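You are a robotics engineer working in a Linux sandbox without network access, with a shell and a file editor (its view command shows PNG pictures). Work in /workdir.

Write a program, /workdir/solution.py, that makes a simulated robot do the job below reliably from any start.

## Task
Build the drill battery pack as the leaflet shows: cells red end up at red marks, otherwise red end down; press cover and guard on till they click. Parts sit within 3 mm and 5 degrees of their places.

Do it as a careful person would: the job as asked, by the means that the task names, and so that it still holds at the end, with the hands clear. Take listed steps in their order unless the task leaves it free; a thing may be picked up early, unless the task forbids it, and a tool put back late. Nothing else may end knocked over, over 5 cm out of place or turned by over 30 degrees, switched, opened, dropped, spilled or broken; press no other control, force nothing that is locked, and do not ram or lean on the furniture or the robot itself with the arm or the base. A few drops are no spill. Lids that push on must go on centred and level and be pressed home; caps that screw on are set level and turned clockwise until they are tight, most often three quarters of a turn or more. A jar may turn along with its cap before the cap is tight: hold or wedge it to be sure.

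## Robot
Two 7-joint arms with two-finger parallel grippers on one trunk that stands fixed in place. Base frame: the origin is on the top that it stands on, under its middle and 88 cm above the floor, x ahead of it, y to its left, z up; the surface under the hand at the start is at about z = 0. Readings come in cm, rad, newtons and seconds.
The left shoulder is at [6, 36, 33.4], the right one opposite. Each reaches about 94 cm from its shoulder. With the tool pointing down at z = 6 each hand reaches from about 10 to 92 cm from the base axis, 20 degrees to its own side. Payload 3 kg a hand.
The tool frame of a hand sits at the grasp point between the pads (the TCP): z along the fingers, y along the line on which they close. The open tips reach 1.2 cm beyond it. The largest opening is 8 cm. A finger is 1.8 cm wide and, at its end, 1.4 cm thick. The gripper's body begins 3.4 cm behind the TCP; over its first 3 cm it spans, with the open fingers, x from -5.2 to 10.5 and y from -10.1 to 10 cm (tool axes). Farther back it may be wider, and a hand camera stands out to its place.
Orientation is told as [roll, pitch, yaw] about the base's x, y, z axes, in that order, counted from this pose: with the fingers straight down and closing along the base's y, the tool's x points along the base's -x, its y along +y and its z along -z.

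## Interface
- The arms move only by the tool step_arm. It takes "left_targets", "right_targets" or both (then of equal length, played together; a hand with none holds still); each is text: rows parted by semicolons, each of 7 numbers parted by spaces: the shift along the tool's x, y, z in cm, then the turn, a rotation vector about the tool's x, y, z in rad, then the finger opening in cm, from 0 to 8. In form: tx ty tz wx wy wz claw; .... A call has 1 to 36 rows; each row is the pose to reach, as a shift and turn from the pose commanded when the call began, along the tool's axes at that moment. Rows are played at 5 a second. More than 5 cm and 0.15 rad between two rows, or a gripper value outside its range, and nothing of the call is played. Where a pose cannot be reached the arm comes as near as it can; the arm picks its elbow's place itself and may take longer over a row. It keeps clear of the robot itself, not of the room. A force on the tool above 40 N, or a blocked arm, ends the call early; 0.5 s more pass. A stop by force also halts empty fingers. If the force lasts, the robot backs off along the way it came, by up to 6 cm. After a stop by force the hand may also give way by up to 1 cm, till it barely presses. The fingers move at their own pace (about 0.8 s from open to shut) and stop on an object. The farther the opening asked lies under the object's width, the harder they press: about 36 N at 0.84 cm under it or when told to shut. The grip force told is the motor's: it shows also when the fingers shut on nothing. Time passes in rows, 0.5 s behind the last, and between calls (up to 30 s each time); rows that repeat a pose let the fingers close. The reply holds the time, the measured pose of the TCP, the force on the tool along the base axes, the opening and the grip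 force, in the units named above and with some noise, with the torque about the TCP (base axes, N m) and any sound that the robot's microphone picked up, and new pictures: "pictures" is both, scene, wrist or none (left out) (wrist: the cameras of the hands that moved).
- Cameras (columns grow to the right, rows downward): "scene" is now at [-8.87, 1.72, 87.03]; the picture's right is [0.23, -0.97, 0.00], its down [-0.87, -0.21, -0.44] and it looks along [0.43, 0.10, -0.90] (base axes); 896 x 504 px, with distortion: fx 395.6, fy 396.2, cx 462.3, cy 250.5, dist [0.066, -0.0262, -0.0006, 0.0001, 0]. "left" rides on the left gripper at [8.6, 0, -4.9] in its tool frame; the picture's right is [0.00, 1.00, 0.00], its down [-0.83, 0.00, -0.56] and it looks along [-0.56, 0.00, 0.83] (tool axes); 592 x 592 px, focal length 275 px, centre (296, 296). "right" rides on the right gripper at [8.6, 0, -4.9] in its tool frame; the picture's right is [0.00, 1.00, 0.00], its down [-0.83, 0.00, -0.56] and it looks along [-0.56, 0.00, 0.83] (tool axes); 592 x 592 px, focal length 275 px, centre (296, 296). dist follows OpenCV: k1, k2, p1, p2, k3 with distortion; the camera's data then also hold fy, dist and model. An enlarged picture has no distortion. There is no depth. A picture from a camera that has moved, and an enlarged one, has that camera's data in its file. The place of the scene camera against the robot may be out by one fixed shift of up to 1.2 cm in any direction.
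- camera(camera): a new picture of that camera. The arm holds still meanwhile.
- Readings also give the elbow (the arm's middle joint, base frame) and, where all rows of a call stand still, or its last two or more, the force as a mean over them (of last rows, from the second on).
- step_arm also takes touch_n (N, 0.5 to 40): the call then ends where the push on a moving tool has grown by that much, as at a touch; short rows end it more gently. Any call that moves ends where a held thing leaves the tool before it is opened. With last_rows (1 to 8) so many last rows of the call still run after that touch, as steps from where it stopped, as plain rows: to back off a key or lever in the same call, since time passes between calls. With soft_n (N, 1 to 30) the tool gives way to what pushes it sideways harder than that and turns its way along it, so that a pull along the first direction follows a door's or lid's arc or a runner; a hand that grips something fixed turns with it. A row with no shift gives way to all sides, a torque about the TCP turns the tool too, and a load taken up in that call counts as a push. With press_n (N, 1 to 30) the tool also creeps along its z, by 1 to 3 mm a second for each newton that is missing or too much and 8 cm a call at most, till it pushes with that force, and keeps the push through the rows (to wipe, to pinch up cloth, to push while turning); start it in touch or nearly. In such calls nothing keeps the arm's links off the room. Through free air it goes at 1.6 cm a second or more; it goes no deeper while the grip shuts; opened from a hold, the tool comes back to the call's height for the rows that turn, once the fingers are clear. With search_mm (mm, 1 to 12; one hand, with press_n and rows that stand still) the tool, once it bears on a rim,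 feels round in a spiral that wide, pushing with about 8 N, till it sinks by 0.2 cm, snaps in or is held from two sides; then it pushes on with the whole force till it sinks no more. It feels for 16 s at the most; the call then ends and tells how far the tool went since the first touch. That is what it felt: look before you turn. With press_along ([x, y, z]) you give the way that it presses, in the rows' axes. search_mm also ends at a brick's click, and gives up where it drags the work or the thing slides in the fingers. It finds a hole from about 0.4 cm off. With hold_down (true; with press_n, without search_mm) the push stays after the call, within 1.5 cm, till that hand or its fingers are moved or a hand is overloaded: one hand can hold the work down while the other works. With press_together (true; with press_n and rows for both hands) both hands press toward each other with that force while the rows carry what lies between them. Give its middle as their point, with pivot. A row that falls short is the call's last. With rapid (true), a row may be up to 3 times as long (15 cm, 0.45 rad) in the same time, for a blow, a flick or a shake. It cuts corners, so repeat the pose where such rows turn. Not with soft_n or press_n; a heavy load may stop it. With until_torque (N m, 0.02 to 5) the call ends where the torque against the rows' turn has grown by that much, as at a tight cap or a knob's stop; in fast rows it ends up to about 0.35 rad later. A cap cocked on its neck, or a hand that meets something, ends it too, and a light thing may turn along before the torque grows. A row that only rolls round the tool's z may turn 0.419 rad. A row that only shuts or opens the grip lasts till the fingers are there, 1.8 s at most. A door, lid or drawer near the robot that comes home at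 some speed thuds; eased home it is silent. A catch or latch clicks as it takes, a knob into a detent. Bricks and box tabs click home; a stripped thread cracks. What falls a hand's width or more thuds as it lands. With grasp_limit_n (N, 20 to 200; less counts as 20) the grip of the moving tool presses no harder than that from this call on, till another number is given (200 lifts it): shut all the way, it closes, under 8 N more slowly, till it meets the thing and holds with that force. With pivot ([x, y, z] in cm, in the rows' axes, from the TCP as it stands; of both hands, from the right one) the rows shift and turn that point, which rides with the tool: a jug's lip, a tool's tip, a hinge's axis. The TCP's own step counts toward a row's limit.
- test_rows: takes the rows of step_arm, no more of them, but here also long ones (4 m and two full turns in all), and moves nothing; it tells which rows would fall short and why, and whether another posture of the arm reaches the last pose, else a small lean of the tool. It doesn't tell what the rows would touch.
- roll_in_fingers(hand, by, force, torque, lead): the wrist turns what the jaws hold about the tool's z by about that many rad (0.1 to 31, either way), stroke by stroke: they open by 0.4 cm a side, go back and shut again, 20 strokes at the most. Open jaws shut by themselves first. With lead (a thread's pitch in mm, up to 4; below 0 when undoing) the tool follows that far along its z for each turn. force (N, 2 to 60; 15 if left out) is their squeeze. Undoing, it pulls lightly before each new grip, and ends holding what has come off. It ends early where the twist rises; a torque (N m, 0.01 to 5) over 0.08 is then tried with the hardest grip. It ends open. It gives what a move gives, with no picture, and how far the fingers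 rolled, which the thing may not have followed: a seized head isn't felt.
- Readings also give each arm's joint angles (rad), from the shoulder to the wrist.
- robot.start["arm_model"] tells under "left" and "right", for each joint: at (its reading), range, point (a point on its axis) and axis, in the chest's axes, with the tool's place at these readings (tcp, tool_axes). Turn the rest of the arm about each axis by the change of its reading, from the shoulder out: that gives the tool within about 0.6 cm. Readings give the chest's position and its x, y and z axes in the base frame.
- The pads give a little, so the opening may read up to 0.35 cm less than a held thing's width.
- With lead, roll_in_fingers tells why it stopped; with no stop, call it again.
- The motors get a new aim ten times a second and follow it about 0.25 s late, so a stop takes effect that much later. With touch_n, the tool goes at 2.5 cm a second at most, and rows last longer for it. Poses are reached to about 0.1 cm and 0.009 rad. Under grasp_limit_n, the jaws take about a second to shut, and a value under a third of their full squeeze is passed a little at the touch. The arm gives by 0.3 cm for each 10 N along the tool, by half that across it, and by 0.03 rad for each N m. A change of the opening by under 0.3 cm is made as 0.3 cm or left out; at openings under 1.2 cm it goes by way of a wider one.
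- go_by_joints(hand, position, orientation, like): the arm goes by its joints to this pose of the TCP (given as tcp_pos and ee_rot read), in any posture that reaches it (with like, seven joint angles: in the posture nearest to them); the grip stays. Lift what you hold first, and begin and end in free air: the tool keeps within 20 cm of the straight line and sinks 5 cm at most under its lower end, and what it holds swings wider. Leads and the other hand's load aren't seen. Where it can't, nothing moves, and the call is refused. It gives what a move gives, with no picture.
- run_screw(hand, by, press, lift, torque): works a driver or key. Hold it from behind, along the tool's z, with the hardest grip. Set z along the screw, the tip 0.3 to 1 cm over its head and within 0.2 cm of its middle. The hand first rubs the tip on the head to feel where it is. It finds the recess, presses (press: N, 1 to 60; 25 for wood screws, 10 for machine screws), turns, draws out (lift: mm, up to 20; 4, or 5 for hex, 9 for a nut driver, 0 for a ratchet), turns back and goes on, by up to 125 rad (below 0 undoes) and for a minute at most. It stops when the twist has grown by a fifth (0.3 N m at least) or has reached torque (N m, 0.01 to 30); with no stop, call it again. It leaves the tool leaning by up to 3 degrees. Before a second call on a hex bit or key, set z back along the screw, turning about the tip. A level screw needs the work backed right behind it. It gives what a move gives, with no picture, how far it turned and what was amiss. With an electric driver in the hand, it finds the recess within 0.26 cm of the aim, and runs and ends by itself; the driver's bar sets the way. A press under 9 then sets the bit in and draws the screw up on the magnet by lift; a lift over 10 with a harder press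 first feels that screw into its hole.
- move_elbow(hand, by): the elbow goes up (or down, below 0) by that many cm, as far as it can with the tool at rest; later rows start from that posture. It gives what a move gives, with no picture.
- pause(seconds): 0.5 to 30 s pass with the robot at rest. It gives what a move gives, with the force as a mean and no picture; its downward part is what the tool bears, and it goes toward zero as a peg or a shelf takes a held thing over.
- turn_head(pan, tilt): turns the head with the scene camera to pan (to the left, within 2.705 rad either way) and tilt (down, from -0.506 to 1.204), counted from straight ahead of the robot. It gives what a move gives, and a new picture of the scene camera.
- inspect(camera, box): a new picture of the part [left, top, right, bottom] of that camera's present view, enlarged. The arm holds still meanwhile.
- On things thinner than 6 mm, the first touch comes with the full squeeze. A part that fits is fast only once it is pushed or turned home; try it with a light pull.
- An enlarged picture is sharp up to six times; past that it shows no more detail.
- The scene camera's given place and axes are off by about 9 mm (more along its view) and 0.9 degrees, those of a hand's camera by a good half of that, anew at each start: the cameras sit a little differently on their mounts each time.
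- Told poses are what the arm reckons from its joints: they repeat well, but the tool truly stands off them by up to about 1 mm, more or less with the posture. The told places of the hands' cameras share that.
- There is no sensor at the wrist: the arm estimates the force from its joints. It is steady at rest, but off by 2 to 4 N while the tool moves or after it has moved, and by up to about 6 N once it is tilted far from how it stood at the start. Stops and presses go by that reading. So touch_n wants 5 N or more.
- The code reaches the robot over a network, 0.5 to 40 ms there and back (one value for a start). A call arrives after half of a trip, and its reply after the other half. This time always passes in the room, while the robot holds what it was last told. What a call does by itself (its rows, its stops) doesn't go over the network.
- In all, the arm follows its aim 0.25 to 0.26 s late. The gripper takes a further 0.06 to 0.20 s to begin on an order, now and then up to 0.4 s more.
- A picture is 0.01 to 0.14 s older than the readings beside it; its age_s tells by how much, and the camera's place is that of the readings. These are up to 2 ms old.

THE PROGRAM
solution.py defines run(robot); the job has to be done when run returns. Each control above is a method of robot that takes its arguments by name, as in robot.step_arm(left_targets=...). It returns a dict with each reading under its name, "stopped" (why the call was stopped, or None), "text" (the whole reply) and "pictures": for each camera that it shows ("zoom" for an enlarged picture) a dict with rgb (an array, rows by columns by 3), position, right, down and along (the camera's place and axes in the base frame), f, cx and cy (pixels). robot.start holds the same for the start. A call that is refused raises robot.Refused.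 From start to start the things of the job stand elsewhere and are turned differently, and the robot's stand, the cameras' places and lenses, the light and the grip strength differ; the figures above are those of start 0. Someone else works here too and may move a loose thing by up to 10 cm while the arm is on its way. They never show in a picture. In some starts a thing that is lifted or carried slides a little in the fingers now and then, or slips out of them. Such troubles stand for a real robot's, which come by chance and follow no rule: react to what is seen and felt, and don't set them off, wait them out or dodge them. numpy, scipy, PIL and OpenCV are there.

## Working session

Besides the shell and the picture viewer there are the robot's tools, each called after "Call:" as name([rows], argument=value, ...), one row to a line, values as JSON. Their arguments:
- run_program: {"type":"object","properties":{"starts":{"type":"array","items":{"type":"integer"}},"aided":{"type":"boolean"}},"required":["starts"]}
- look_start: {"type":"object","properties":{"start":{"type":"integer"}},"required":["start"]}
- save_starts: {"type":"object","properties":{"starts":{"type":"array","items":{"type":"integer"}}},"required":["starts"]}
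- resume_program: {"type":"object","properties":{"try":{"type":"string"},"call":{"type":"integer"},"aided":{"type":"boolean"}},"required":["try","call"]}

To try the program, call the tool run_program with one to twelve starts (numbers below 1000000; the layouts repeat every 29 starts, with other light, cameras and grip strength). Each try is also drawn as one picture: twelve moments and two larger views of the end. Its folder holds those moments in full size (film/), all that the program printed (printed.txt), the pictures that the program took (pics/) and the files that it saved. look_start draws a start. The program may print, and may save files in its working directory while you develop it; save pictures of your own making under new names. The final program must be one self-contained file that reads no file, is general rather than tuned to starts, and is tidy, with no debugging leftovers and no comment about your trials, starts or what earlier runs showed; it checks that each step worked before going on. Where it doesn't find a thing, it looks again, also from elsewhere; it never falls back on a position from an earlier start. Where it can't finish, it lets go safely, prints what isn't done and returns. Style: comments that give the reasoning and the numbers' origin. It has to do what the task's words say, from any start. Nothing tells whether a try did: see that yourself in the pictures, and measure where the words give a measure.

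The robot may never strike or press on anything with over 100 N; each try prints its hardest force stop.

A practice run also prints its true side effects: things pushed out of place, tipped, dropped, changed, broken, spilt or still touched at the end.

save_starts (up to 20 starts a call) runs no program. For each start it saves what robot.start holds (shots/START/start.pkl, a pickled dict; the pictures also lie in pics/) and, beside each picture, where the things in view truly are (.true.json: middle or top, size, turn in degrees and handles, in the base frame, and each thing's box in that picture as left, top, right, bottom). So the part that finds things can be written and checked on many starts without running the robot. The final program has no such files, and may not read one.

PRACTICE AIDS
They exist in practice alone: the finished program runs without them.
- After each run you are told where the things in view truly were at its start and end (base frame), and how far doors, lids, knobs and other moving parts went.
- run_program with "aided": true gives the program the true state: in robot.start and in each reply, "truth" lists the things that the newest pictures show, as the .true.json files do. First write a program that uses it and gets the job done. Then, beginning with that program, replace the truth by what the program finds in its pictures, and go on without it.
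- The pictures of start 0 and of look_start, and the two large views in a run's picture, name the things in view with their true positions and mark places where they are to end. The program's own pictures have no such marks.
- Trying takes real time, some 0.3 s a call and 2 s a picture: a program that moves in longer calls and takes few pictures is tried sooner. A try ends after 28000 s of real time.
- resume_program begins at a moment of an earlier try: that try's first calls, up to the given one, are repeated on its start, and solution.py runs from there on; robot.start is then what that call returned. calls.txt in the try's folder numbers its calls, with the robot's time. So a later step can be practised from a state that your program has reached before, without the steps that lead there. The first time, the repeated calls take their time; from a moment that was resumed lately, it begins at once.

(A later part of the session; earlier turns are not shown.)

Call:
run_program(starts=[178,179,180,181,183,184,185,186,189,190,191,192])

```text
start 178: the program ran to its end; ended at 618 s after 331 calls; force stops 0; side effects: none; picture: runs/038_start178/film.png
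truly, at the start (base frame, cm): pack cell middle [32.3, 44.8, 3.1], turned -90.0 degrees; pack cell middle [32.3, 39.6, 3.1], turned 90.0 degrees; pack cell middle [28.8, 34.6, 3.1], turned -135.0 degrees; pack cell middle [29.0, 28.0, 3.1], turned 154.0 degrees; pack cell middle [32.3, 24.0, 3.1], turned 90.0 degrees; pack cell middle [44.3, 37.4, 2.2], turned 171.0 degrees; pack cell middle [38.5, 39.6, 3.1], turned -90.0 degrees; pack cell middle [38.5, 34.4, 3.1], turned 90.0 degrees; pack cell middle [38.5, 29.2, 3.1], turned 90.0 degrees; pack cell middle [37.0, 12.9, 3.1], turned -93.0 degrees; link plate middle [22.1, -10.9, 3.2], turned 17.0 degrees; pack cover middle [37.4, -9.2, 4.5], turned -90.0 degrees; contact guard middle [35.4, 18.3, 1.7], turned 53.0 degrees; tire inflator air chuck middle [54.0, 2.0, 14.3], turned -90.0 degrees; tire inflator plug middle [69.7, 15.0, 20.0], turned -90.0 degrees; ball pressurizer cap middle [65.0, 37.0, 22.8], turned 90.0 degrees
truly, at the end (base frame, cm): link plate middle [27.8, 13.0, 7.8], turned -90.0 degrees; pack cover middle [27.8, 13.0, 5.7], turned -90.0 degrees; contact guard middle [27.8, 10.4, 10.1], turned 90.0 degrees; arbor press lever middle [59.9, -37.3, 35.0], turned to -0.0 degrees (shut 0.0, open 110.0); hydraulic press ram middle [57.0, 72.0, 26.8], slid to 0.0 (shut 0.0, open 7.0); bench vise moving jaw middle [34.0, -73.4, 8.7], slid to 0.0 (shut -4.0, open 5.9); battery pack leaflet middle [21.5, 72.9, 13.3], turned -68.0 degrees
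truly, parts that move: hydraulic press ram slides from 0 (shut) to 70 (open) mm: 0 at the start, 0 to 0 on the way, 0 at the end; tire inflator start button slides from 0 (shut) to 4 (open) mm: -0 at the start, -0 to -0 on the way, -0 at the end; tire inflator pressure dial turns from 0 (shut) to 120 (open) degrees: 0 at the start, 0 to 0 on the way, 0 at the end; arbor press lever turns from 0 (shut) to 110 (open) degrees: -0 at the start, -0 to -0 on the way, -0 at the end; bench vise moving jaw slides from -40 (shut) to 59 (open) mm: 0 at the start, 0 to 0 on the way, 0 at the end
Trouble: the left hand did not get hold of the guard.
The pack is built.

start 179: the program ran to its end; ended at 537 s after 333 calls; force stops 0; side effects: none; picture: runs/038_start179/film.png
truly, at the start (base frame, cm): pack cell middle [28.2, 44.2, 3.1], turned 72.0 degrees; pack cell middle [32.3, 39.6, 3.1], turned 90.0 degrees; pack cell middle [32.3, 34.4, 3.1], turned -90.0 degrees; pack cell middle [32.3, 29.2, 3.1], turned -90.0 degrees; pack cell middle [32.3, 24.0, 3.1], turned 90.0 degrees; pack cell middle [38.5, 44.8, 3.1], turned -90.0 degrees; pack cell middle [42.6, 40.1, 3.1], turned -98.0 degrees; pack cell middle [38.5, 34.4, 3.1], turned 90.0 degrees; pack cell middle [38.5, 29.2, 3.1], turned 90.0 degrees; pack cell middle [41.0, 16.9, 3.1], turned -155.0 degrees; link plate middle [22.6, -11.1, 3.2], turned -169.0 degrees; pack cover middle [37.4, -9.2, 4.5], turned -90.0 degrees; contact guard middle [44.6, 44.6, 1.2], turned -77.0 degrees; tire inflator air chuck middle [54.0, 2.0, 14.3], turned -90.0 degrees; tire inflator plug middle [69.7, 15.0, 20.0], turned -90.0 degrees; tire inflator middle [53.8, 10.0, 8.2], turned -90.0 degrees
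truly, at the end (base frame, cm): link plate middle [27.8, 13.0, 7.8], turned -90.0 degrees; pack cover middle [27.9, 13.0, 5.7], turned -90.0 degrees; contact guard middle [27.9, 10.4, 10.1], turned 90.0 degrees; arbor press lever middle [59.9, -37.3, 35.0], turned to -0.0 degrees (shut 0.0, open 110.0); hydraulic press ram middle [57.0, 72.0, 26.8], slid to 0.0 (shut 0.0, open 7.0); bench vise moving jaw middle [34.0, -73.4, 8.7], slid to 0.0 (shut -4.0, open 5.9); battery pack leaflet middle [19.8, 74.7, 13.3], turned -56.0 degrees
truly, parts that move: tire inflator start button slides from 0 (shut) to 4 (open) mm: -0 at the start, -0 to -0 on the way, -0 at the end; tire inflator pressure dial turns from 0 (shut) to 120 (open) degrees: 0 at the start, 0 to 0 on the way, 0 at the end; hydraulic press ram slides from 0 (shut) to 70 (open) mm: 0 at the start, 0 to 0 on the way, 0 at the end; arbor press lever turns from 0 (shut) to 110 (open) degrees: -0 at the start, -0 to -0 on the way, -0 at the end; bench vise moving jaw slides from -40 (shut) to 59 (open) mm: 0 at the start, 0 to 0 on the way, 0 at the end; locks drawer slides from 0 (shut) to 352 (open) mm: 0 at the start, 0 to 0 on the way, 0 at the end; measuring drawer slides from 0 (shut) to 352 (open) mm: 0 at the start, 0 to 0 on the way, 0 at the end; arbor press ram slides from 0 (shut) to 60 (open) mm: -0 at the start, -0 to -0 on the way, -0 at the end
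Trouble: the guard cannot be made out in the left hand.
Trouble: the guard cannot be made out in the right hand.
Trouble: the guard cannot be made out in the right hand.
The pack is built.

start 180: the program ran to its end; ended at 483 s after 266 calls; force stops 0; side effects: none; picture: runs/038_start180/film.png
truly, at the start (base frame, cm): pack cell middle [29.2, 46.1, 3.1], turned 121.0 degrees; pack cell middle [32.3, 39.6, 3.1], turned 90.0 degrees; pack cell middle [32.3, 34.4, 3.1], turned -90.0 degrees; pack cell middle [32.3, 29.2, 3.1], turned -90.0 degrees; pack cell middle [32.3, 24.0, 3.1], turned 90.0 degrees; pack cell middle [42.2, 46.5, 3.1], turned -89.0 degrees; pack cell middle [38.5, 39.6, 3.1], turned -90.0 degrees; pack cell middle [38.5, 34.4, 3.1], turned 90.0 degrees; pack cell middle [38.5, 29.2, 3.1], turned 90.0 degrees; pack cell middle [37.9, 17.4, 3.1], turned 5.0 degrees; link plate middle [19.9, -6.7, 3.1], turned 87.0 degrees; pack cover middle [40.3, -11.3, 4.5], turned 88.0 degrees; contact guard middle [42.9, 20.7, 1.7], turned 87.0 degrees; tire inflator air chuck middle [54.0, 2.0, 14.3], turned -90.0 degrees; tire inflator middle [53.8, 10.0, 8.2], turned -90.0 degrees; tire inflator hose middle [54.1, -10.4, 6.2]
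truly, at the end (base frame, cm): pack cell middle [25.7, 7.8, 3.4], turned 67.0 degrees; link plate middle [27.7, 13.0, 7.8], turned -90.0 degrees; pack cover middle [27.7, 13.0, 5.7], turned -90.0 degrees; contact guard middle [27.7, 10.4, 10.1], turned 90.0 degrees; arbor press lever middle [59.9, -37.3, 35.0], turned to -0.0 degrees (shut 0.0, open 110.0); hydraulic press ram middle [57.0, 72.0, 26.8], slid to 0.0 (shut 0.0, open 7.0); bench vise moving jaw middle [34.0, -73.4, 8.7], slid to 0.0 (shut -4.0, open 5.9)
truly, parts that move: hydraulic press ram slides from 0 (shut) to 70 (open) mm: 0 at the start, 0 to 0 on the way, 0 at the end; tire inflator start button slides from 0 (shut) to 4 (open) mm: -0 at the start, -0 to -0 on the way, -0 at the end; tire inflator pressure dial turns from 0 (shut) to 120 (open) degrees: 0 at the start, 0 to 0 on the way, 0 at the end; arbor press lever turns from 0 (shut) to 110 (open) degrees: -0 at the start, -0 to -0 on the way, -0 at the end; bench vise moving jaw slides from -40 (shut) to 59 (open) mm: 0 at the start, 0 to 0 on the way, 0 at the end
The pack is built.

start 181: the program did not end by itself; ended at 57 s after 40 calls; force stops 0; side effects: none; picture: runs/038_start181/film.png
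truly, at the start (base frame, cm): pack cell middle [32.3, 34.8, 3.1], turned -90.0 degrees; pack cell middle [32.3, 29.6, 3.1], turned 90.0 degrees; pack cell middle [32.3, 24.4, 3.1], turned -90.0 degrees; pack cell middle [32.3, 19.2, 3.1], turned -90.0 degrees; pack cell middle [32.3, 14.0, 3.1], turned 90.0 degrees; pack cell middle [38.5, 34.8, 3.1], turned -90.0 degrees; pack cell middle [38.5, 29.6, 3.1], turned -90.0 degrees; pack cell middle [38.5, 24.4, 3.1], turned 90.0 degrees; pack cell middle [38.5, 19.2, 3.1], turned 90.0 degrees; pack cell middle [46.0, 19.4, 1.1], turned 93.0 degrees; link plate middle [20.0, -15.0, 3.1], turned 158.0 degrees; pack cover middle [39.0, -17.6, 4.5], turned 92.0 degrees; contact guard middle [24.2, 17.0, 1.7], turned 2.0 degrees; hydraulic press ram middle [57.0, 62.0, 26.8], slid to 0.0 (shut 0.0, open 7.0); tire inflator air chuck middle [54.0, -8.0, 14.3], turned -90.0 degrees; tire inflator plug middle [69.7, 5.0, 20.0], turned -90.0 degrees
truly, at the end (base frame, cm): pack cell middle [32.3, 34.8, 3.1], turned -90.0 degrees; pack cell middle [32.3, 29.6, 3.1], turned 90.0 degrees; pack cell middle [32.3, 24.4, 3.1], turned -90.0 degrees; pack cell middle [32.3, 19.2, 3.1], turned -90.0 degrees; pack cell middle [32.3, 14.0, 3.1], turned 90.0 degrees; pack cell middle [38.5, 34.8, 3.1], turned -90.0 degrees; pack cell middle [38.5, 29.6, 3.1], turned -90.0 degrees; pack cell middle [38.5, 24.4, 3.1], turned 90.0 degrees; pack cell middle [38.5, 19.2, 3.1], turned 90.0 degrees; pack cell middle [46.0, 19.4, 1.1], turned 93.0 degrees; link plate middle [20.0, -15.0, 3.1], turned 158.0 degrees; pack cover middle [39.0, -17.6, 4.5], turned 92.0 degrees; contact guard middle [24.2, 17.0, 1.7], turned 2.0 degrees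; hydraulic press ram middle [57.0, 62.0, 26.8], slid to 0.0 (shut 0.0, open 7.0); battery case middle [27.8, 3.0, 3.8], turned -90.0 degrees; battery job board middle [31.8, 3.0, 0.8], turned -90.0 degrees
truly, parts that move: hydraulic press ram slides from 0 (shut) to 70 (open) mm: 0 at the start, 0 to 0 on the way, 0 at the end; tire inflator pressure dial turns from 0 (shut) to 120 (open) degrees: 0 at the start, 0 to 0 on the way, 0 at the end; arbor press lever turns from 0 (shut) to 110 (open) degrees: -0 at the start, -0 to -0 on the way, -0 at the end; tire inflator start button slides from 0 (shut) to 4 (open) mm: -0 at the start, -0 to -0 on the way, -0 at the end; arbor press ram slides from 0 (shut) to 60 (open) mm: -0 at the start, -0 to -0 on the way, -0 at the end

start 183: the program did not end by itself; ended at 57 s after 40 calls; force stops 0; side effects: none; picture: runs/038_start183/film.png
truly, at the start (base frame, cm): pack cell middle [32.3, 44.8, 3.1], turned -90.0 degrees; pack cell middle [32.3, 39.6, 3.1], turned 90.0 degrees; pack cell middle [32.3, 34.4, 3.1], turned -90.0 degrees; pack cell middle [32.3, 29.2, 3.1], turned -90.0 degrees; pack cell middle [32.3, 24.0, 3.1], turned 90.0 degrees; pack cell middle [38.0, 51.5, 1.1], turned 176.0 degrees; pack cell middle [38.5, 39.6, 3.1], turned -90.0 degrees; pack cell middle [38.5, 34.4, 3.1], turned 90.0 degrees; pack cell middle [38.5, 29.2, 3.1], turned 90.0 degrees; pack cell middle [34.9, 18.9, 3.1], turned -26.0 degrees; link plate middle [20.5, -10.9, 3.2], turned -122.0 degrees; pack cover middle [37.4, -9.2, 4.5], turned -90.0 degrees; contact guard middle [43.8, 39.3, 1.3], turned -90.0 degrees; tire inflator air chuck middle [54.0, 2.0, 14.3], turned -90.0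 degrees; tire inflator plug middle [69.7, 15.0, 20.0], turned -90.0 degrees; hydraulic press ram middle [57.0, 72.0, 26.8], slid to 0.0 (shut 0.0, open 7.0)
truly, at the end (base frame, cm): pack cell middle [32.3, 44.8, 3.1], turned -90.0 degrees; pack cell middle [32.3, 39.6, 3.1], turned 90.0 degrees; pack cell middle [32.3, 34.4, 3.1], turned -90.0 degrees; pack cell middle [32.3, 29.2, 3.1], turned -90.0 degrees; pack cell middle [32.3, 24.0, 3.1], turned 90.0 degrees; pack cell middle [38.0, 51.5, 1.1], turned 176.0 degrees; pack cell middle [38.5, 39.6, 3.1], turned -90.0 degrees; pack cell middle [38.5, 34.4, 3.1], turned 90.0 degrees; pack cell middle [38.5, 29.2, 3.1], turned 90.0 degrees; pack cell middle [34.9, 18.9, 3.1], turned -26.0 degrees; link plate middle [20.5, -10.9, 3.2], turned -122.0 degrees; pack cover middle [37.4, -9.2, 4.5], turned -90.0 degrees; contact guard middle [43.8, 39.3, 1.3], turned -90.0 degrees; battery case middle [27.8, 13.0, 3.8], turned -90.0 degrees; battery job board middle [31.8, 13.0, 0.8], turned -90.0 degrees; tire inflator pressure dial middle [47.2, 15.5, 6.0], turned to 0.0 degrees (shut 0.0, open 120.0)
truly, parts that move: hydraulic press ram slides from 0 (shut) to 70 (open) mm: 0 at the start, 0 to 0 on the way, 0 at the end; tire inflator pressure dial turns from 0 (shut) to 120 (open) degrees: 0 at the start, 0 to 0 on the way, 0 at the end; tire inflator start button slides from 0 (shut) to 4 (open) mm: -0 at the start, -0 to -0 on the way, -0 at the end; arbor press lever turns from 0 (shut) to 110 (open) degrees: -0 at the start, -0 to -0 on the way, -0 at the end

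start 184: the program did not end by itself; ended at 56 s after 40 calls; force stops 0; side effects: none; picture: runs/038_start184/film.png
truly, at the start (base frame, cm): pack cell middle [30.9, 41.5, 1.1], turned -1.0 degrees; pack cell middle [32.3, 29.6, 3.1], turned 90.0 degrees; pack cell middle [28.7, 23.4, 3.1], turned 93.0 degrees; pack cell middle [29.1, 18.0, 3.1], turned 67.0 degrees; pack cell middle [32.3, 14.0, 3.1], turned 90.0 degrees; pack cell middle [41.6, 35.7, 3.1], turned 53.0 degrees; pack cell middle [41.9, 31.4, 3.1], turned -115.0 degrees; pack cell middle [38.5, 24.4, 3.1], turned 90.0 degrees; pack cell middle [38.5, 19.2, 3.1], turned 90.0 degrees; pack cell middle [46.0, 13.4, 1.1], turned 90.0 degrees; link plate middle [23.9, -11.7, 3.2], turned 10.0 degrees; pack cover middle [40.2, -22.4, 4.5], turned 96.0 degrees; contact guard middle [41.9, -7.6, 1.7], turned -86.0 degrees; hydraulic press ram middle [57.0, 62.0, 26.8], slid to 0.0 (shut 0.0, open 7.0); tire inflator air chuck middle [54.0, -8.0, 14.3], turned -90.0 degrees; tire inflator plug middle [69.7, 5.0, 20.0], turned -90.0 degrees
truly, at the end (base frame, cm): pack cell middle [30.9, 41.5, 1.1], turned -1.0 degrees; pack cell middle [32.3, 29.6, 3.1], turned 90.0 degrees; pack cell middle [28.7, 23.4, 3.1], turned 93.0 degrees; pack cell middle [29.1, 18.0, 3.1], turned 67.0 degrees; pack cell middle [32.3, 14.0, 3.1], turned 90.0 degrees; pack cell middle [41.6, 35.7, 3.1], turned 53.0 degrees; pack cell middle [41.9, 31.4, 3.1], turned -115.0 degrees; pack cell middle [38.5, 24.4, 3.1], turned 90.0 degrees; pack cell middle [38.5, 19.2, 3.1], turned 90.0 degrees; pack cell middle [46.0, 13.4, 1.1], turned 90.0 degrees; link plate middle [23.9, -11.7, 3.2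], turned 10.0 degrees; pack cover middle [40.2, -22.4, 4.5], turned 96.0 degrees; contact guard middle [41.9, -7.6, 1.7], turned -86.0 degrees; hydraulic press ram middle [57.0, 62.0, 26.8], slid to 0.0 (shut 0.0, open 7.0); battery case middle [27.8, 3.0, 3.8], turned -90.0 degrees; battery job board middle [31.8, 3.0, 0.8], turned -90.0 degrees
truly, parts that move: hydraulic press ram slides from 0 (shut) to 70 (open) mm: 0 at the start, 0 to 0 on the way, 0 at the end; tire inflator pressure dial turns from 0 (shut) to 120 (open) degrees: 0 at the start, 0 to 0 on the way, 0 at the end; arbor press lever turns from 0 (shut) to 110 (open) degrees: -0 at the start, -0 to -0 on the way, -0 at the end; tire inflator start button slides from 0 (shut) to 4 (open) mm: -0 at the start, -0 to -0 on the way, -0 at the end; arbor press ram slides from 0 (shut) to 60 (open) mm: -0 at the start, -0 to -0 on the way, -0 at the end

start 185: the program ran to its end; ended at 517 s after 290 calls; force stops 0; side effects: none; picture: runs/038_start185/film.png
truly, at the start (base frame, cm): pack cell middle [34.5, 46.8, 1.1], turned -3.0 degrees; pack cell middle [32.3, 34.6, 3.1], turned 90.0 degrees; pack cell middle [28.6, 30.5, 3.1], turned -122.0 degrees; pack cell middle [32.3, 24.2, 3.1], turned -90.0 degrees; pack cell middle [32.3, 19.0, 3.1], turned 90.0 degrees; pack cell middle [38.5, 39.8, 3.1], turned -90.0 degrees; pack cell middle [38.5, 34.6, 3.1], turned -90.0 degrees; pack cell middle [38.5, 29.4, 3.1], turned 90.0 degrees; pack cell middle [38.5, 24.2, 3.1], turned 90.0 degrees; pack cell middle [36.1, 11.6, 3.1], turned -56.0 degrees; link plate middle [23.8, -11.6, 3.2], turned -107.0 degrees; pack cover middle [37.3, -13.3, 4.5], turned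 98.0 degrees; contact guard middle [35.8, 0.7, 1.7], turned -9.0 degrees; tire inflator air chuck middle [54.0, -3.0, 14.3], turned -90.0 degrees; hydraulic press ram middle [57.0, 67.0, 26.8], slid to 0.0 (shut 0.0, open 7.0); tire inflator plug middle [69.7, 10.0, 20.0], turned -90.0 degrees
truly, at the end (base frame, cm): pack cell middle [25.7, 2.9, 3.4], turned -60.0 degrees; pack cell middle [25.7, 10.8, 3.4], turned 168.0 degrees; pack cell middle [25.7, 5.5, 3.4], turned 82.0 degrees; pack cell middle [25.7, 8.1, 3.4], turned -159.0 degrees; pack cell middle [25.7, 13.5, 3.4], turned -7.0 degrees; link plate middle [27.8, 8.1, 7.8], turned -90.0 degrees; pack cover middle [27.8, 8.2, 5.7], turned -90.0 degrees; contact guard middle [27.8, 5.6, 10.1], turned 90.0 degrees; arbor press lever middle [59.9, -42.3, 35.0], turned to -0.0 degrees (shut 0.0, open 110.0); hydraulic press ram middle [57.0, 67.0, 26.8], slid to 0.0 (shut 0.0, open 7.0); battery pack leaflet middle [22.1, 73.2, 13.3], turned -66.0 degrees; arbor press ram middle [65.0, -49.0, 24.8], slid to -0.0 (shut 0.0, open 6.0)
truly, parts that move: hydraulic press ram slides from 0 (shut) to 70 (open) mm: 0 at the start, 0 to 0 on the way, 0 at the end; tire inflator pressure dial turns from 0 (shut) to 120 (open) degrees: 0 at the start, 0 to 0 on the way, 0 at the end; tire inflator start button slides from 0 (shut) to 4 (open) mm: -0 at the start, -0 to -0 on the way, -0 at the end; arbor press lever turns from 0 (shut) to 110 (open) degrees: -0 at the start, -0 to -0 on the way, -0 at the end; arbor press ram slides from 0 (shut) to 60 (open) mm: -0 at the start, -0 to -0 on the way, -0 at the end
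Trouble: the right hand has no clear way.
The pack is built.

start 186: the program ran to its end; ended at 533 s after 308 calls; force stops 0; side effects: none; picture: runs/038_start186/film.png
truly, at the start (base frame, cm): pack cell middle [32.3, 44.8, 3.1], turned -90.0 degrees; pack cell middle [32.3, 39.6, 3.1], turned 90.0 degrees; pack cell middle [28.7, 34.5, 3.1], turned -150.0 degrees; pack cell middle [32.3, 29.2, 3.1], turned -90.0 degrees; pack cell middle [32.3, 24.0, 3.1], turned 90.0 degrees; pack cell middle [46.3, 41.4, 1.1], turned -90.0 degrees; pack cell middle [38.5, 39.6, 3.1], turned -90.0 degrees; pack cell middle [38.5, 34.4, 3.1], turned 90.0 degrees; pack cell middle [38.5, 29.2, 3.1], turned 90.0 degrees; pack cell middle [41.9, 16.5, 3.1], turned -66.0 degrees; link plate middle [19.6, -7.4, 3.2], turned -25.0 degrees; pack cover middle [37.4, -9.2, 4.5], turned -90.0 degrees; contact guard middle [36.3, 18.7, 1.7], turned -110.0 degrees; tire inflator air chuck middle [54.0, 2.0, 14.3], turned -90.0 degrees; tire inflator plug middle [69.7, 15.0, 20.0], turned -90.0 degrees; ball pressurizer cap middle [65.0, 37.0, 22.8], turned 90.0 degrees
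truly, at the end (base frame, cm): link plate middle [27.8, 13.0, 7.8], turned -90.0 degrees; pack cover middle [27.9, 13.0, 5.7], turned -90.0 degrees; contact guard middle [27.8, 10.4, 10.1], turned 90.0 degrees; arbor press lever middle [59.9, -37.3, 35.0], turned to -0.0 degrees (shut 0.0, open 110.0); hydraulic press ram middle [57.0, 72.0, 26.8], slid to 0.0 (shut 0.0, open 7.0); bench vise moving jaw middle [34.0, -73.4, 8.7], slid to 0.0 (shut -4.0, open 5.9)
truly, parts that move: tire inflator pressure dial turns from 0 (shut) to 120 (open) degrees: 0 at the start, 0 to 0 on the way, 0 at the end; tire inflator start button slides from 0 (shut) to 4 (open) mm: -0 at the start, -0 to -0 on the way, -0 at the end; hydraulic press ram slides from 0 (shut) to 70 (open) mm: 0 at the start, 0 to 0 on the way, 0 at the end; bench vise moving jaw slides from -40 (shut) to 59 (open) mm: 0 at the start, 0 to 0 on the way, 0 at the end; arbor press lever turns from 0 (shut) to 110 (open) degrees: -0 at the start, -0 to -0 on the way, -0 at the end
The pack is built.

start 189: the program ran to its end; ended at 1041 s after 490 calls; force stops 0; side effects: none; picture: runs/038_start189/film.png
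truly, at the start (base frame, cm): pack cell middle [29.2, 43.8, 3.1], turned 1.0 degrees; pack cell middle [32.3, 39.6, 3.1], turned 90.0 degrees; pack cell middle [32.3, 34.4, 3.1], turned -90.0 degrees; pack cell middle [32.3, 29.2, 3.1], turned -90.0 degrees; pack cell middle [32.3, 24.0, 3.1], turned 90.0 degrees; pack cell middle [46.3, 41.7, 1.1], turned -91.0 degrees; pack cell middle [38.5, 39.6, 3.1], turned -90.0 degrees; pack cell middle [38.5, 34.4, 3.1], turned 90.0 degrees; pack cell middle [38.5, 29.2, 3.1], turned 90.0 degrees; pack cell middle [35.5, 13.6, 3.1], turned 178.0 degrees; link plate middle [21.9, -7.9, 3.2], turned 114.0 degrees; pack cover middle [36.1, -11.3, 4.5], turned -87.0 degrees; contact guard middle [22.8, 27.6, 1.7], turned -75.0 degrees; tire inflator air chuck middle [54.0, 2.0, 14.3], turned -90.0 degrees; tire inflator plug middle [69.7, 15.0, 20.0], turned -90.0 degrees; tire inflator middle [53.8, 10.0, 8.2], turned -90.0 degrees
truly, at the end (base frame, cm): link plate middle [27.9, 13.1, 7.8], turned -90.0 degrees; pack cover middle [27.9, 13.1, 5.7], turned -90.0 degrees; contact guard middle [27.9, 10.5, 10.1], turned -90.0 degrees; arbor press lever middle [59.9, -37.3, 35.0], turned to -0.0 degrees (shut 0.0, open 110.0); hydraulic press ram middle [57.0, 72.0, 26.8], slid to 0.0 (shut 0.0, open 7.0); bench vise moving jaw middle [34.0, -73.4, 8.7], slid to 0.0 (shut -4.0, open 5.9); battery pack leaflet middle [24.7, 73.9, 13.3], turned -70.0 degrees
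truly, parts that move: tire inflator pressure dial turns from 0 (shut) to 120 (open) degrees: 0 at the start, 0 to 0 on the way, 0 at the end; tire inflator start button slides from 0 (shut) to 4 (open) mm: -0 at the start, -0 to -0 on the way, -0 at the end; arbor press lever turns from 0 (shut) to 110 (open) degrees: -0 at the start, -0 to -0 on the way, -0 at the end; hydraulic press ram slides from 0 (shut) to 70 (open) mm: 0 at the start, 0 to 0 on the way, 0 at the end; bench vise moving jaw slides from -40 (shut) to 59 (open) mm: 0 at the start, 0 to 0 on the way, 0 at the end
Trouble: the cell slipped out of the right hand.
Trouble: the right hand was stopped on its way.
Trouble: the right hand was stopped on its way.
Trouble: the right hand was stopped on its way.
Trouble: the right hand was stopped on its way.
Trouble: the guard is not where it was.
The pack is built.

start 190: the program ran to its end; ended at 602 s after 335 calls; force stops 0; side effects: none; picture: runs/038_start190/film.png
truly, at the start (base frame, cm): pack cell middle [32.3, 44.8, 3.1], turned -90.0 degrees; pack cell middle [32.3, 39.6, 3.1], turned 90.0 degrees; pack cell middle [32.3, 34.4, 3.1], turned -90.0 degrees; pack cell middle [32.3, 29.2, 3.1], turned -90.0 degrees; pack cell middle [32.3, 24.0, 3.1], turned 90.0 degrees; pack cell middle [30.3, 49.4, 2.2], turned -75.0 degrees; pack cell middle [38.5, 39.6, 3.1], turned -90.0 degrees; pack cell middle [38.5, 34.4, 3.1], turned 90.0 degrees; pack cell middle [38.5, 29.2, 3.1], turned 90.0 degrees; pack cell middle [39.9, 16.2, 3.1], turned 126.0 degrees; link plate middle [22.5, -16.1, 3.2], turned 126.0 degrees; pack cover middle [37.4, -9.2, 4.5], turned -90.0 degrees; contact guard middle [23.2, 0.3,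 1.7], turned 170.0 degrees; tire inflator air chuck middle [54.0, 2.0, 14.3], turned -90.0 degrees; tire inflator plug middle [69.7, 15.0, 20.0], turned -90.0 degrees; ball pressurizer cap middle [65.0, 37.0, 22.8], turned 90.0 degrees
truly, at the end (base frame, cm): pack cell middle [25.7, 13.0, 3.4], turned -156.0 degrees; pack cell middle [25.7, 7.7, 3.4], turned -109.0 degrees; pack cell middle [25.7, 15.7, 3.4], turned -129.0 degrees; pack cell middle [25.8, 10.4, 3.4], turned 33.0 degrees; pack cell middle [25.8, 18.3, 3.4], turned -4.0 degrees; link plate middle [27.9, 13.0, 7.8], turned -90.0 degrees; pack cover middle [27.8, 13.0, 5.7], turned -90.0 degrees; contact guard middle [27.8, 10.4, 10.1], turned 90.0 degrees; arbor press lever middle [59.9, -37.3, 35.0], turned to -0.0 degrees (shut 0.0, open 110.0); hydraulic press ram middle [57.0, 72.0, 26.8], slid to 0.0 (shut 0.0, open 7.0); bench vise moving jaw middle [34.0, -73.4, 8.7], slid to 0.0 (shut -4.0, open 5.9)
truly, parts that move: hydraulic press ram slides from 0 (shut) to 70 (open) mm: 0 at the start, 0 to 0 on the way, 0 at the end; tire inflator start button slides from 0 (shut) to 4 (open) mm: -0 at the start, -0 to -0 on the way, -0 at the end; tire inflator pressure dial turns from 0 (shut) to 120 (open) degrees: 0 at the start, 0 to 0 on the way, 0 at the end; arbor press lever turns from 0 (shut) to 110 (open) degrees: -0 at the start, -0 to -0 on the way, -0 at the end; bench vise moving jaw slides from -40 (shut) to 59 (open) mm: 0 at the start, 0 to 0 on the way, 0 at the end; measuring drawer slides from 0 (shut) to 352 (open) mm: 0 at the start, 0 to 0 on the way, 0 at the end; spanners drawer slides from 0 (shut) to 352 (open) mm: 0 at the start, 0 to 0 on the way, 0 at the end
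Trouble: the cell slipped out of the right hand.
Trouble: the cover slipped out of the right hand.
The pack is built.

start 191: the program ran to its end; ended at 584 s after 333 calls; force stops 0; side effects: none; picture: runs/038_start191/film.png
truly, at the start (base frame, cm): pack cell middle [28.2, 46.5, 3.1], turned 10.0 degrees; pack cell middle [32.3, 39.6, 3.1], turned 90.0 degrees; pack cell middle [28.3, 34.0, 3.1], turned 33.0 degrees; pack cell middle [29.0, 29.5, 3.1], turned 169.0 degrees; pack cell middle [32.3, 24.0, 3.1], turned 90.0 degrees; pack cell middle [41.8, 43.5, 3.1], turned -122.0 degrees; pack cell middle [44.5, 38.9, 2.2], turned 143.0 degrees; pack cell middle [38.5, 34.4, 3.1], turned 90.0 degrees; pack cell middle [38.5, 29.2, 3.1], turned 90.0 degrees; pack cell middle [35.7, 16.5, 3.1], turned -68.0 degrees; link plate middle [22.7, -7.6, 3.2], turned 167.0 degrees; pack cover middle [37.4, -9.2, 4.5], turned -90.0 degrees; contact guard middle [36.6, 5.9, 1.7], turned 156.0 degrees; tire inflator air chuck middle [54.0, 2.0, 14.3], turned -90.0 degrees; tire inflator plug middle [69.7, 15.0, 20.0], turned -90.0 degrees; tire inflator middle [53.8, 10.0, 8.2], turned -90.0 degrees
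truly, at the end (base frame, cm): pack cell middle [25.7, 7.8, 3.4], turned -123.0 degrees; link plate middle [27.8, 13.1, 7.8], turned -90.0 degrees; pack cover middle [27.8, 13.1, 5.7], turned -90.0 degrees; contact guard middle [27.8, 10.5, 10.1], turned -90.0 degrees; arbor press lever middle [59.9, -37.3, 35.0], turned to -0.0 degrees (shut 0.0, open 110.0); hydraulic press ram middle [57.0, 72.0, 26.8], slid to 0.0 (shut 0.0, open 7.0); bench vise moving jaw middle [34.0, -73.4, 8.7], slid to 0.0 (shut -4.0, open 5.9); battery pack leaflet middle [21.6, 73.3, 13.3], turned -60.0 degrees
truly, parts that move: tire inflator start button slides from 0 (shut) to 4 (open) mm: -0 at the start, -0 to -0 on the way, -0 at the end; tire inflator pressure dial turns from 0 (shut) to 120 (open) degrees: 0 at the start, 0 to 0 on the way, 0 at the end; hydraulic press ram slides from 0 (shut) to 70 (open) mm: 0 at the start, 0 to 0 on the way, 0 at the end; arbor press lever turns from 0 (shut) to 110 (open) degrees: -0 at the start, -0 to -0 on the way, -0 at the end; spanners drawer slides from 0 (shut) to 352 (open) mm: 0 at the start, 0 to 0 on the way, 0 at the end; arbor press ram slides from 0 (shut) to 60 (open) mm: -0 at the start, -0 to -0 on the way, -0 at the end; bench vise moving jaw slides from -40 (shut) to 59 (open) mm: 0 at the start, 0 to 0 on the way, 0 at the end
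Trouble: the cell slipped out of the right hand.
Trouble: the left hand has no room to set the cell down.
The pack is built.

start 192: the program did not end by itself; ended at 55 s after 40 calls; force stops 0; side effects: none; picture: runs/038_start192/film.png
truly, at the start (base frame, cm): pack cell middle [28.6, 39.7, 3.1], turned -148.0 degrees; pack cell middle [32.3, 34.6, 3.1], turned 90.0 degrees; pack cell middle [28.6, 27.8, 3.1], turned -17.0 degrees; pack cell middle [32.3, 24.2, 3.1], turned -90.0 degrees; pack cell middle [32.3, 19.0, 3.1], turned 90.0 degrees; pack cell middle [41.9, 40.1, 3.1], turned 170.0 degrees; pack cell middle [46.5, 32.8, 1.1], turned 90.0 degrees; pack cell middle [38.5, 29.4, 3.1], turned 90.0 degrees; pack cell middle [38.5, 24.2, 3.1], turned 90.0 degrees; pack cell middle [40.6, 11.3, 3.1], turned 42.0 degrees; link plate middle [24.2, -12.8, 3.2], turned 54.0 degrees; pack cover middle [37.4, -14.2, 4.5], turned -90.0 degrees; contact guard middle [22.4, 32.2, 1.7], turned -159.0 degrees; tire inflator air chuck middle [54.0, -3.0, 14.3], turned -90.0 degrees; tire inflator plug middle [69.7, 10.0, 20.0], turned -90.0 degrees; hydraulic press ram middle [57.0, 67.0, 26.8], slid to 0.0 (shut 0.0, open 7.0)
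truly, at the end (base frame, cm): pack cell middle [28.6, 39.7, 3.1], turned -148.0 degrees; pack cell middle [32.3, 34.6, 3.1], turned 90.0 degrees; pack cell middle [28.6, 27.8, 3.1], turned -17.0 degrees; pack cell middle [32.3, 24.2, 3.1], turned -90.0 degrees; pack cell middle [32.3, 19.0, 3.1], turned 90.0 degrees; pack cell middle [41.9, 40.1, 3.1], turned 170.0 degrees; pack cell middle [46.5, 32.8, 1.1], turned 90.0 degrees; pack cell middle [38.5, 29.4, 3.1], turned 90.0 degrees; pack cell middle [38.5, 24.2, 3.1], turned 90.0 degrees; pack cell middle [40.6, 11.3, 3.1], turned 42.0 degrees; link plate middle [24.2, -12.8, 3.2], turned 54.0 degrees; pack cover middle [37.4, -14.2, 4.5], turned -90.0 degrees; contact guard middle [22.4, 32.2, 1.7], turned -159.0 degrees; battery case middle [27.8, 8.0, 3.8], turned -90.0 degrees; hydraulic press ram middle [57.0, 67.0, 26.8], slid to 0.0 (shut 0.0, open 7.0); battery job board middle [31.8, 8.0, 0.8], turned -90.0 degrees
truly, parts that move: hydraulic press ram slides from 0 (shut) to 70 (open) mm: 0 at the start, 0 to 0 on the way, 0 at the end; tire inflator pressure dial turns from 0 (shut) to 120 (open) degrees: 0 at the start, 0 to 0 on the way, 0 at the end; arbor press lever turns from 0 (shut) to 110 (open) degrees: -0 at the start, -0 to -0 on the way, -0 at the end; tire inflator start button slides from 0 (shut) to 4 (open) mm: -0 at the start, -0 to -0 on the way, -0 at the end; arbor press ram slides from 0 (shut) to 60 (open) mm: -0 at the start, -0 to -0 on the way, -0 at the end
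```

```bash
cd /workdir && for k in 181 183 184 192; do echo == $k; ls runs/038_start$k; tail -n 4 runs/038_start$k/log.txt | cut -c1-250; cat runs/038_start$k/printed.txt | tail -n 5; tail -n 3 runs/038_start$k/calls.txt | cut -c1-200; done; free -m; ps aux --sort=-rss | head -8
```

```text
== 181
calls.txt
film
film.png
log.txt
pics
printed.txt
solution.py
views040.pkl
  #38 camera
  #39 56.8 go_b r [25.84 10.97 38.03] o7.99 F [-1.7, -1.4, 0.9] q [ 2.  -0.  -1.   2.   0.4  1.5  0.9]  
  #40 camera
 cal right [27.819  2.976  3.308] -1.570408816875449 [-0.373  0.021 -0.162  0.003 -0.002 -0.011]
38 53.5 s camera
39 56.8 s go_by_joints
40 56.9 s camera
== 183
calls.txt
film
film.png
log.txt
pics
printed.txt
solution.py
views040.pkl
  #38 camera
  #39 56.9 go_b r [25.72 21.04 37.98] o8.00 F [-0.2, -1.0, 0.2] q [1.1 0.3 0.  1.6 0.4 1.5 1. ]  
  #40 camera
 cal right [27.757 13.046  3.271] -1.5696569391757755 [-0.044  0.385 -0.661  0.002  0.003 -0.   ]
38 54.8 s camera
39 56.9 s go_by_joints
40 56.9 s camera
== 184
calls.txt
film
film.png
log.txt
pics
printed.txt
solution.py
views040.pkl
  #38 camera
  #39 55.8 go_b r [25.81 11.03 38.01] o8.00 F [-1.6, -2.4, -2.9] q [ 2.  -0.  -1.   2.   0.4  1.4  0.9]  
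  #40 camera
 cal right [27.795  2.977  3.351] -1.571459124259296 [ 0.134 -0.459  0.449  0.008  0.001 -0.001]
38 52.5 s camera
39 55.8 s go_by_joints
40 55.8 s camera
== 192
calls.txt
film
film.png
log.txt
pics
printed.txt
solution.py
views040.pkl
  #38 camera
  #39 54.8 go_b r [25.78 16.04 37.99] o8.01 F [0.8, -0.5, -0.4] q [0.9 0.1 0.2 1.8 0.4 1.5 1. ]  
  #40 camera
 cal right [27.814  8.011  3.31 ] -1.569081622605716 [ 0.319  0.017  0.53  -0.011  0.008 -0.01 ]
38 52.8 s camera
39 54.8 s go_by_joints
40 54.8 s camera
               total        used        free      shared  buff/cache   available
Mem:            3984         269        3792          13          92        3714
Swap:              0           0           0
USER       PID %CPU %MEM    VSZ   RSS TTY      STAT START   TIME COMMAND
root         1  0.4  0.3  67620 15100 ?        S<Ll 06:45   3:02 /process_api --firecracker-init --addr 0.0.0.0:2024 --max-ws-buffer-size 32768 --block-local-connections --log-vsock-port 5002 --control-vsock-port 5001 --listen-vsock-port 2024 --tcp-readiness-only --auth-required
agent    12569  0.0  0.1   7112  4224 ?        R    17:52   0:00 ps aux --sort=-rss
agent      445  0.0  0.0   6196  3468 ?        Ss   06:45   0:01 bash /dev/fd/3
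agent    12536  0.0  0.0   6196  3460 ?        S    17:52   0:00 bash /dev/fd/3
agent    12570  0.0  0.0   7696  3316 ?        S    17:52   0:00 head -8
agent    12537  9.0  0.0   5936  3100 ?        S    17:52   0:00 bash /dev/fd/3
```

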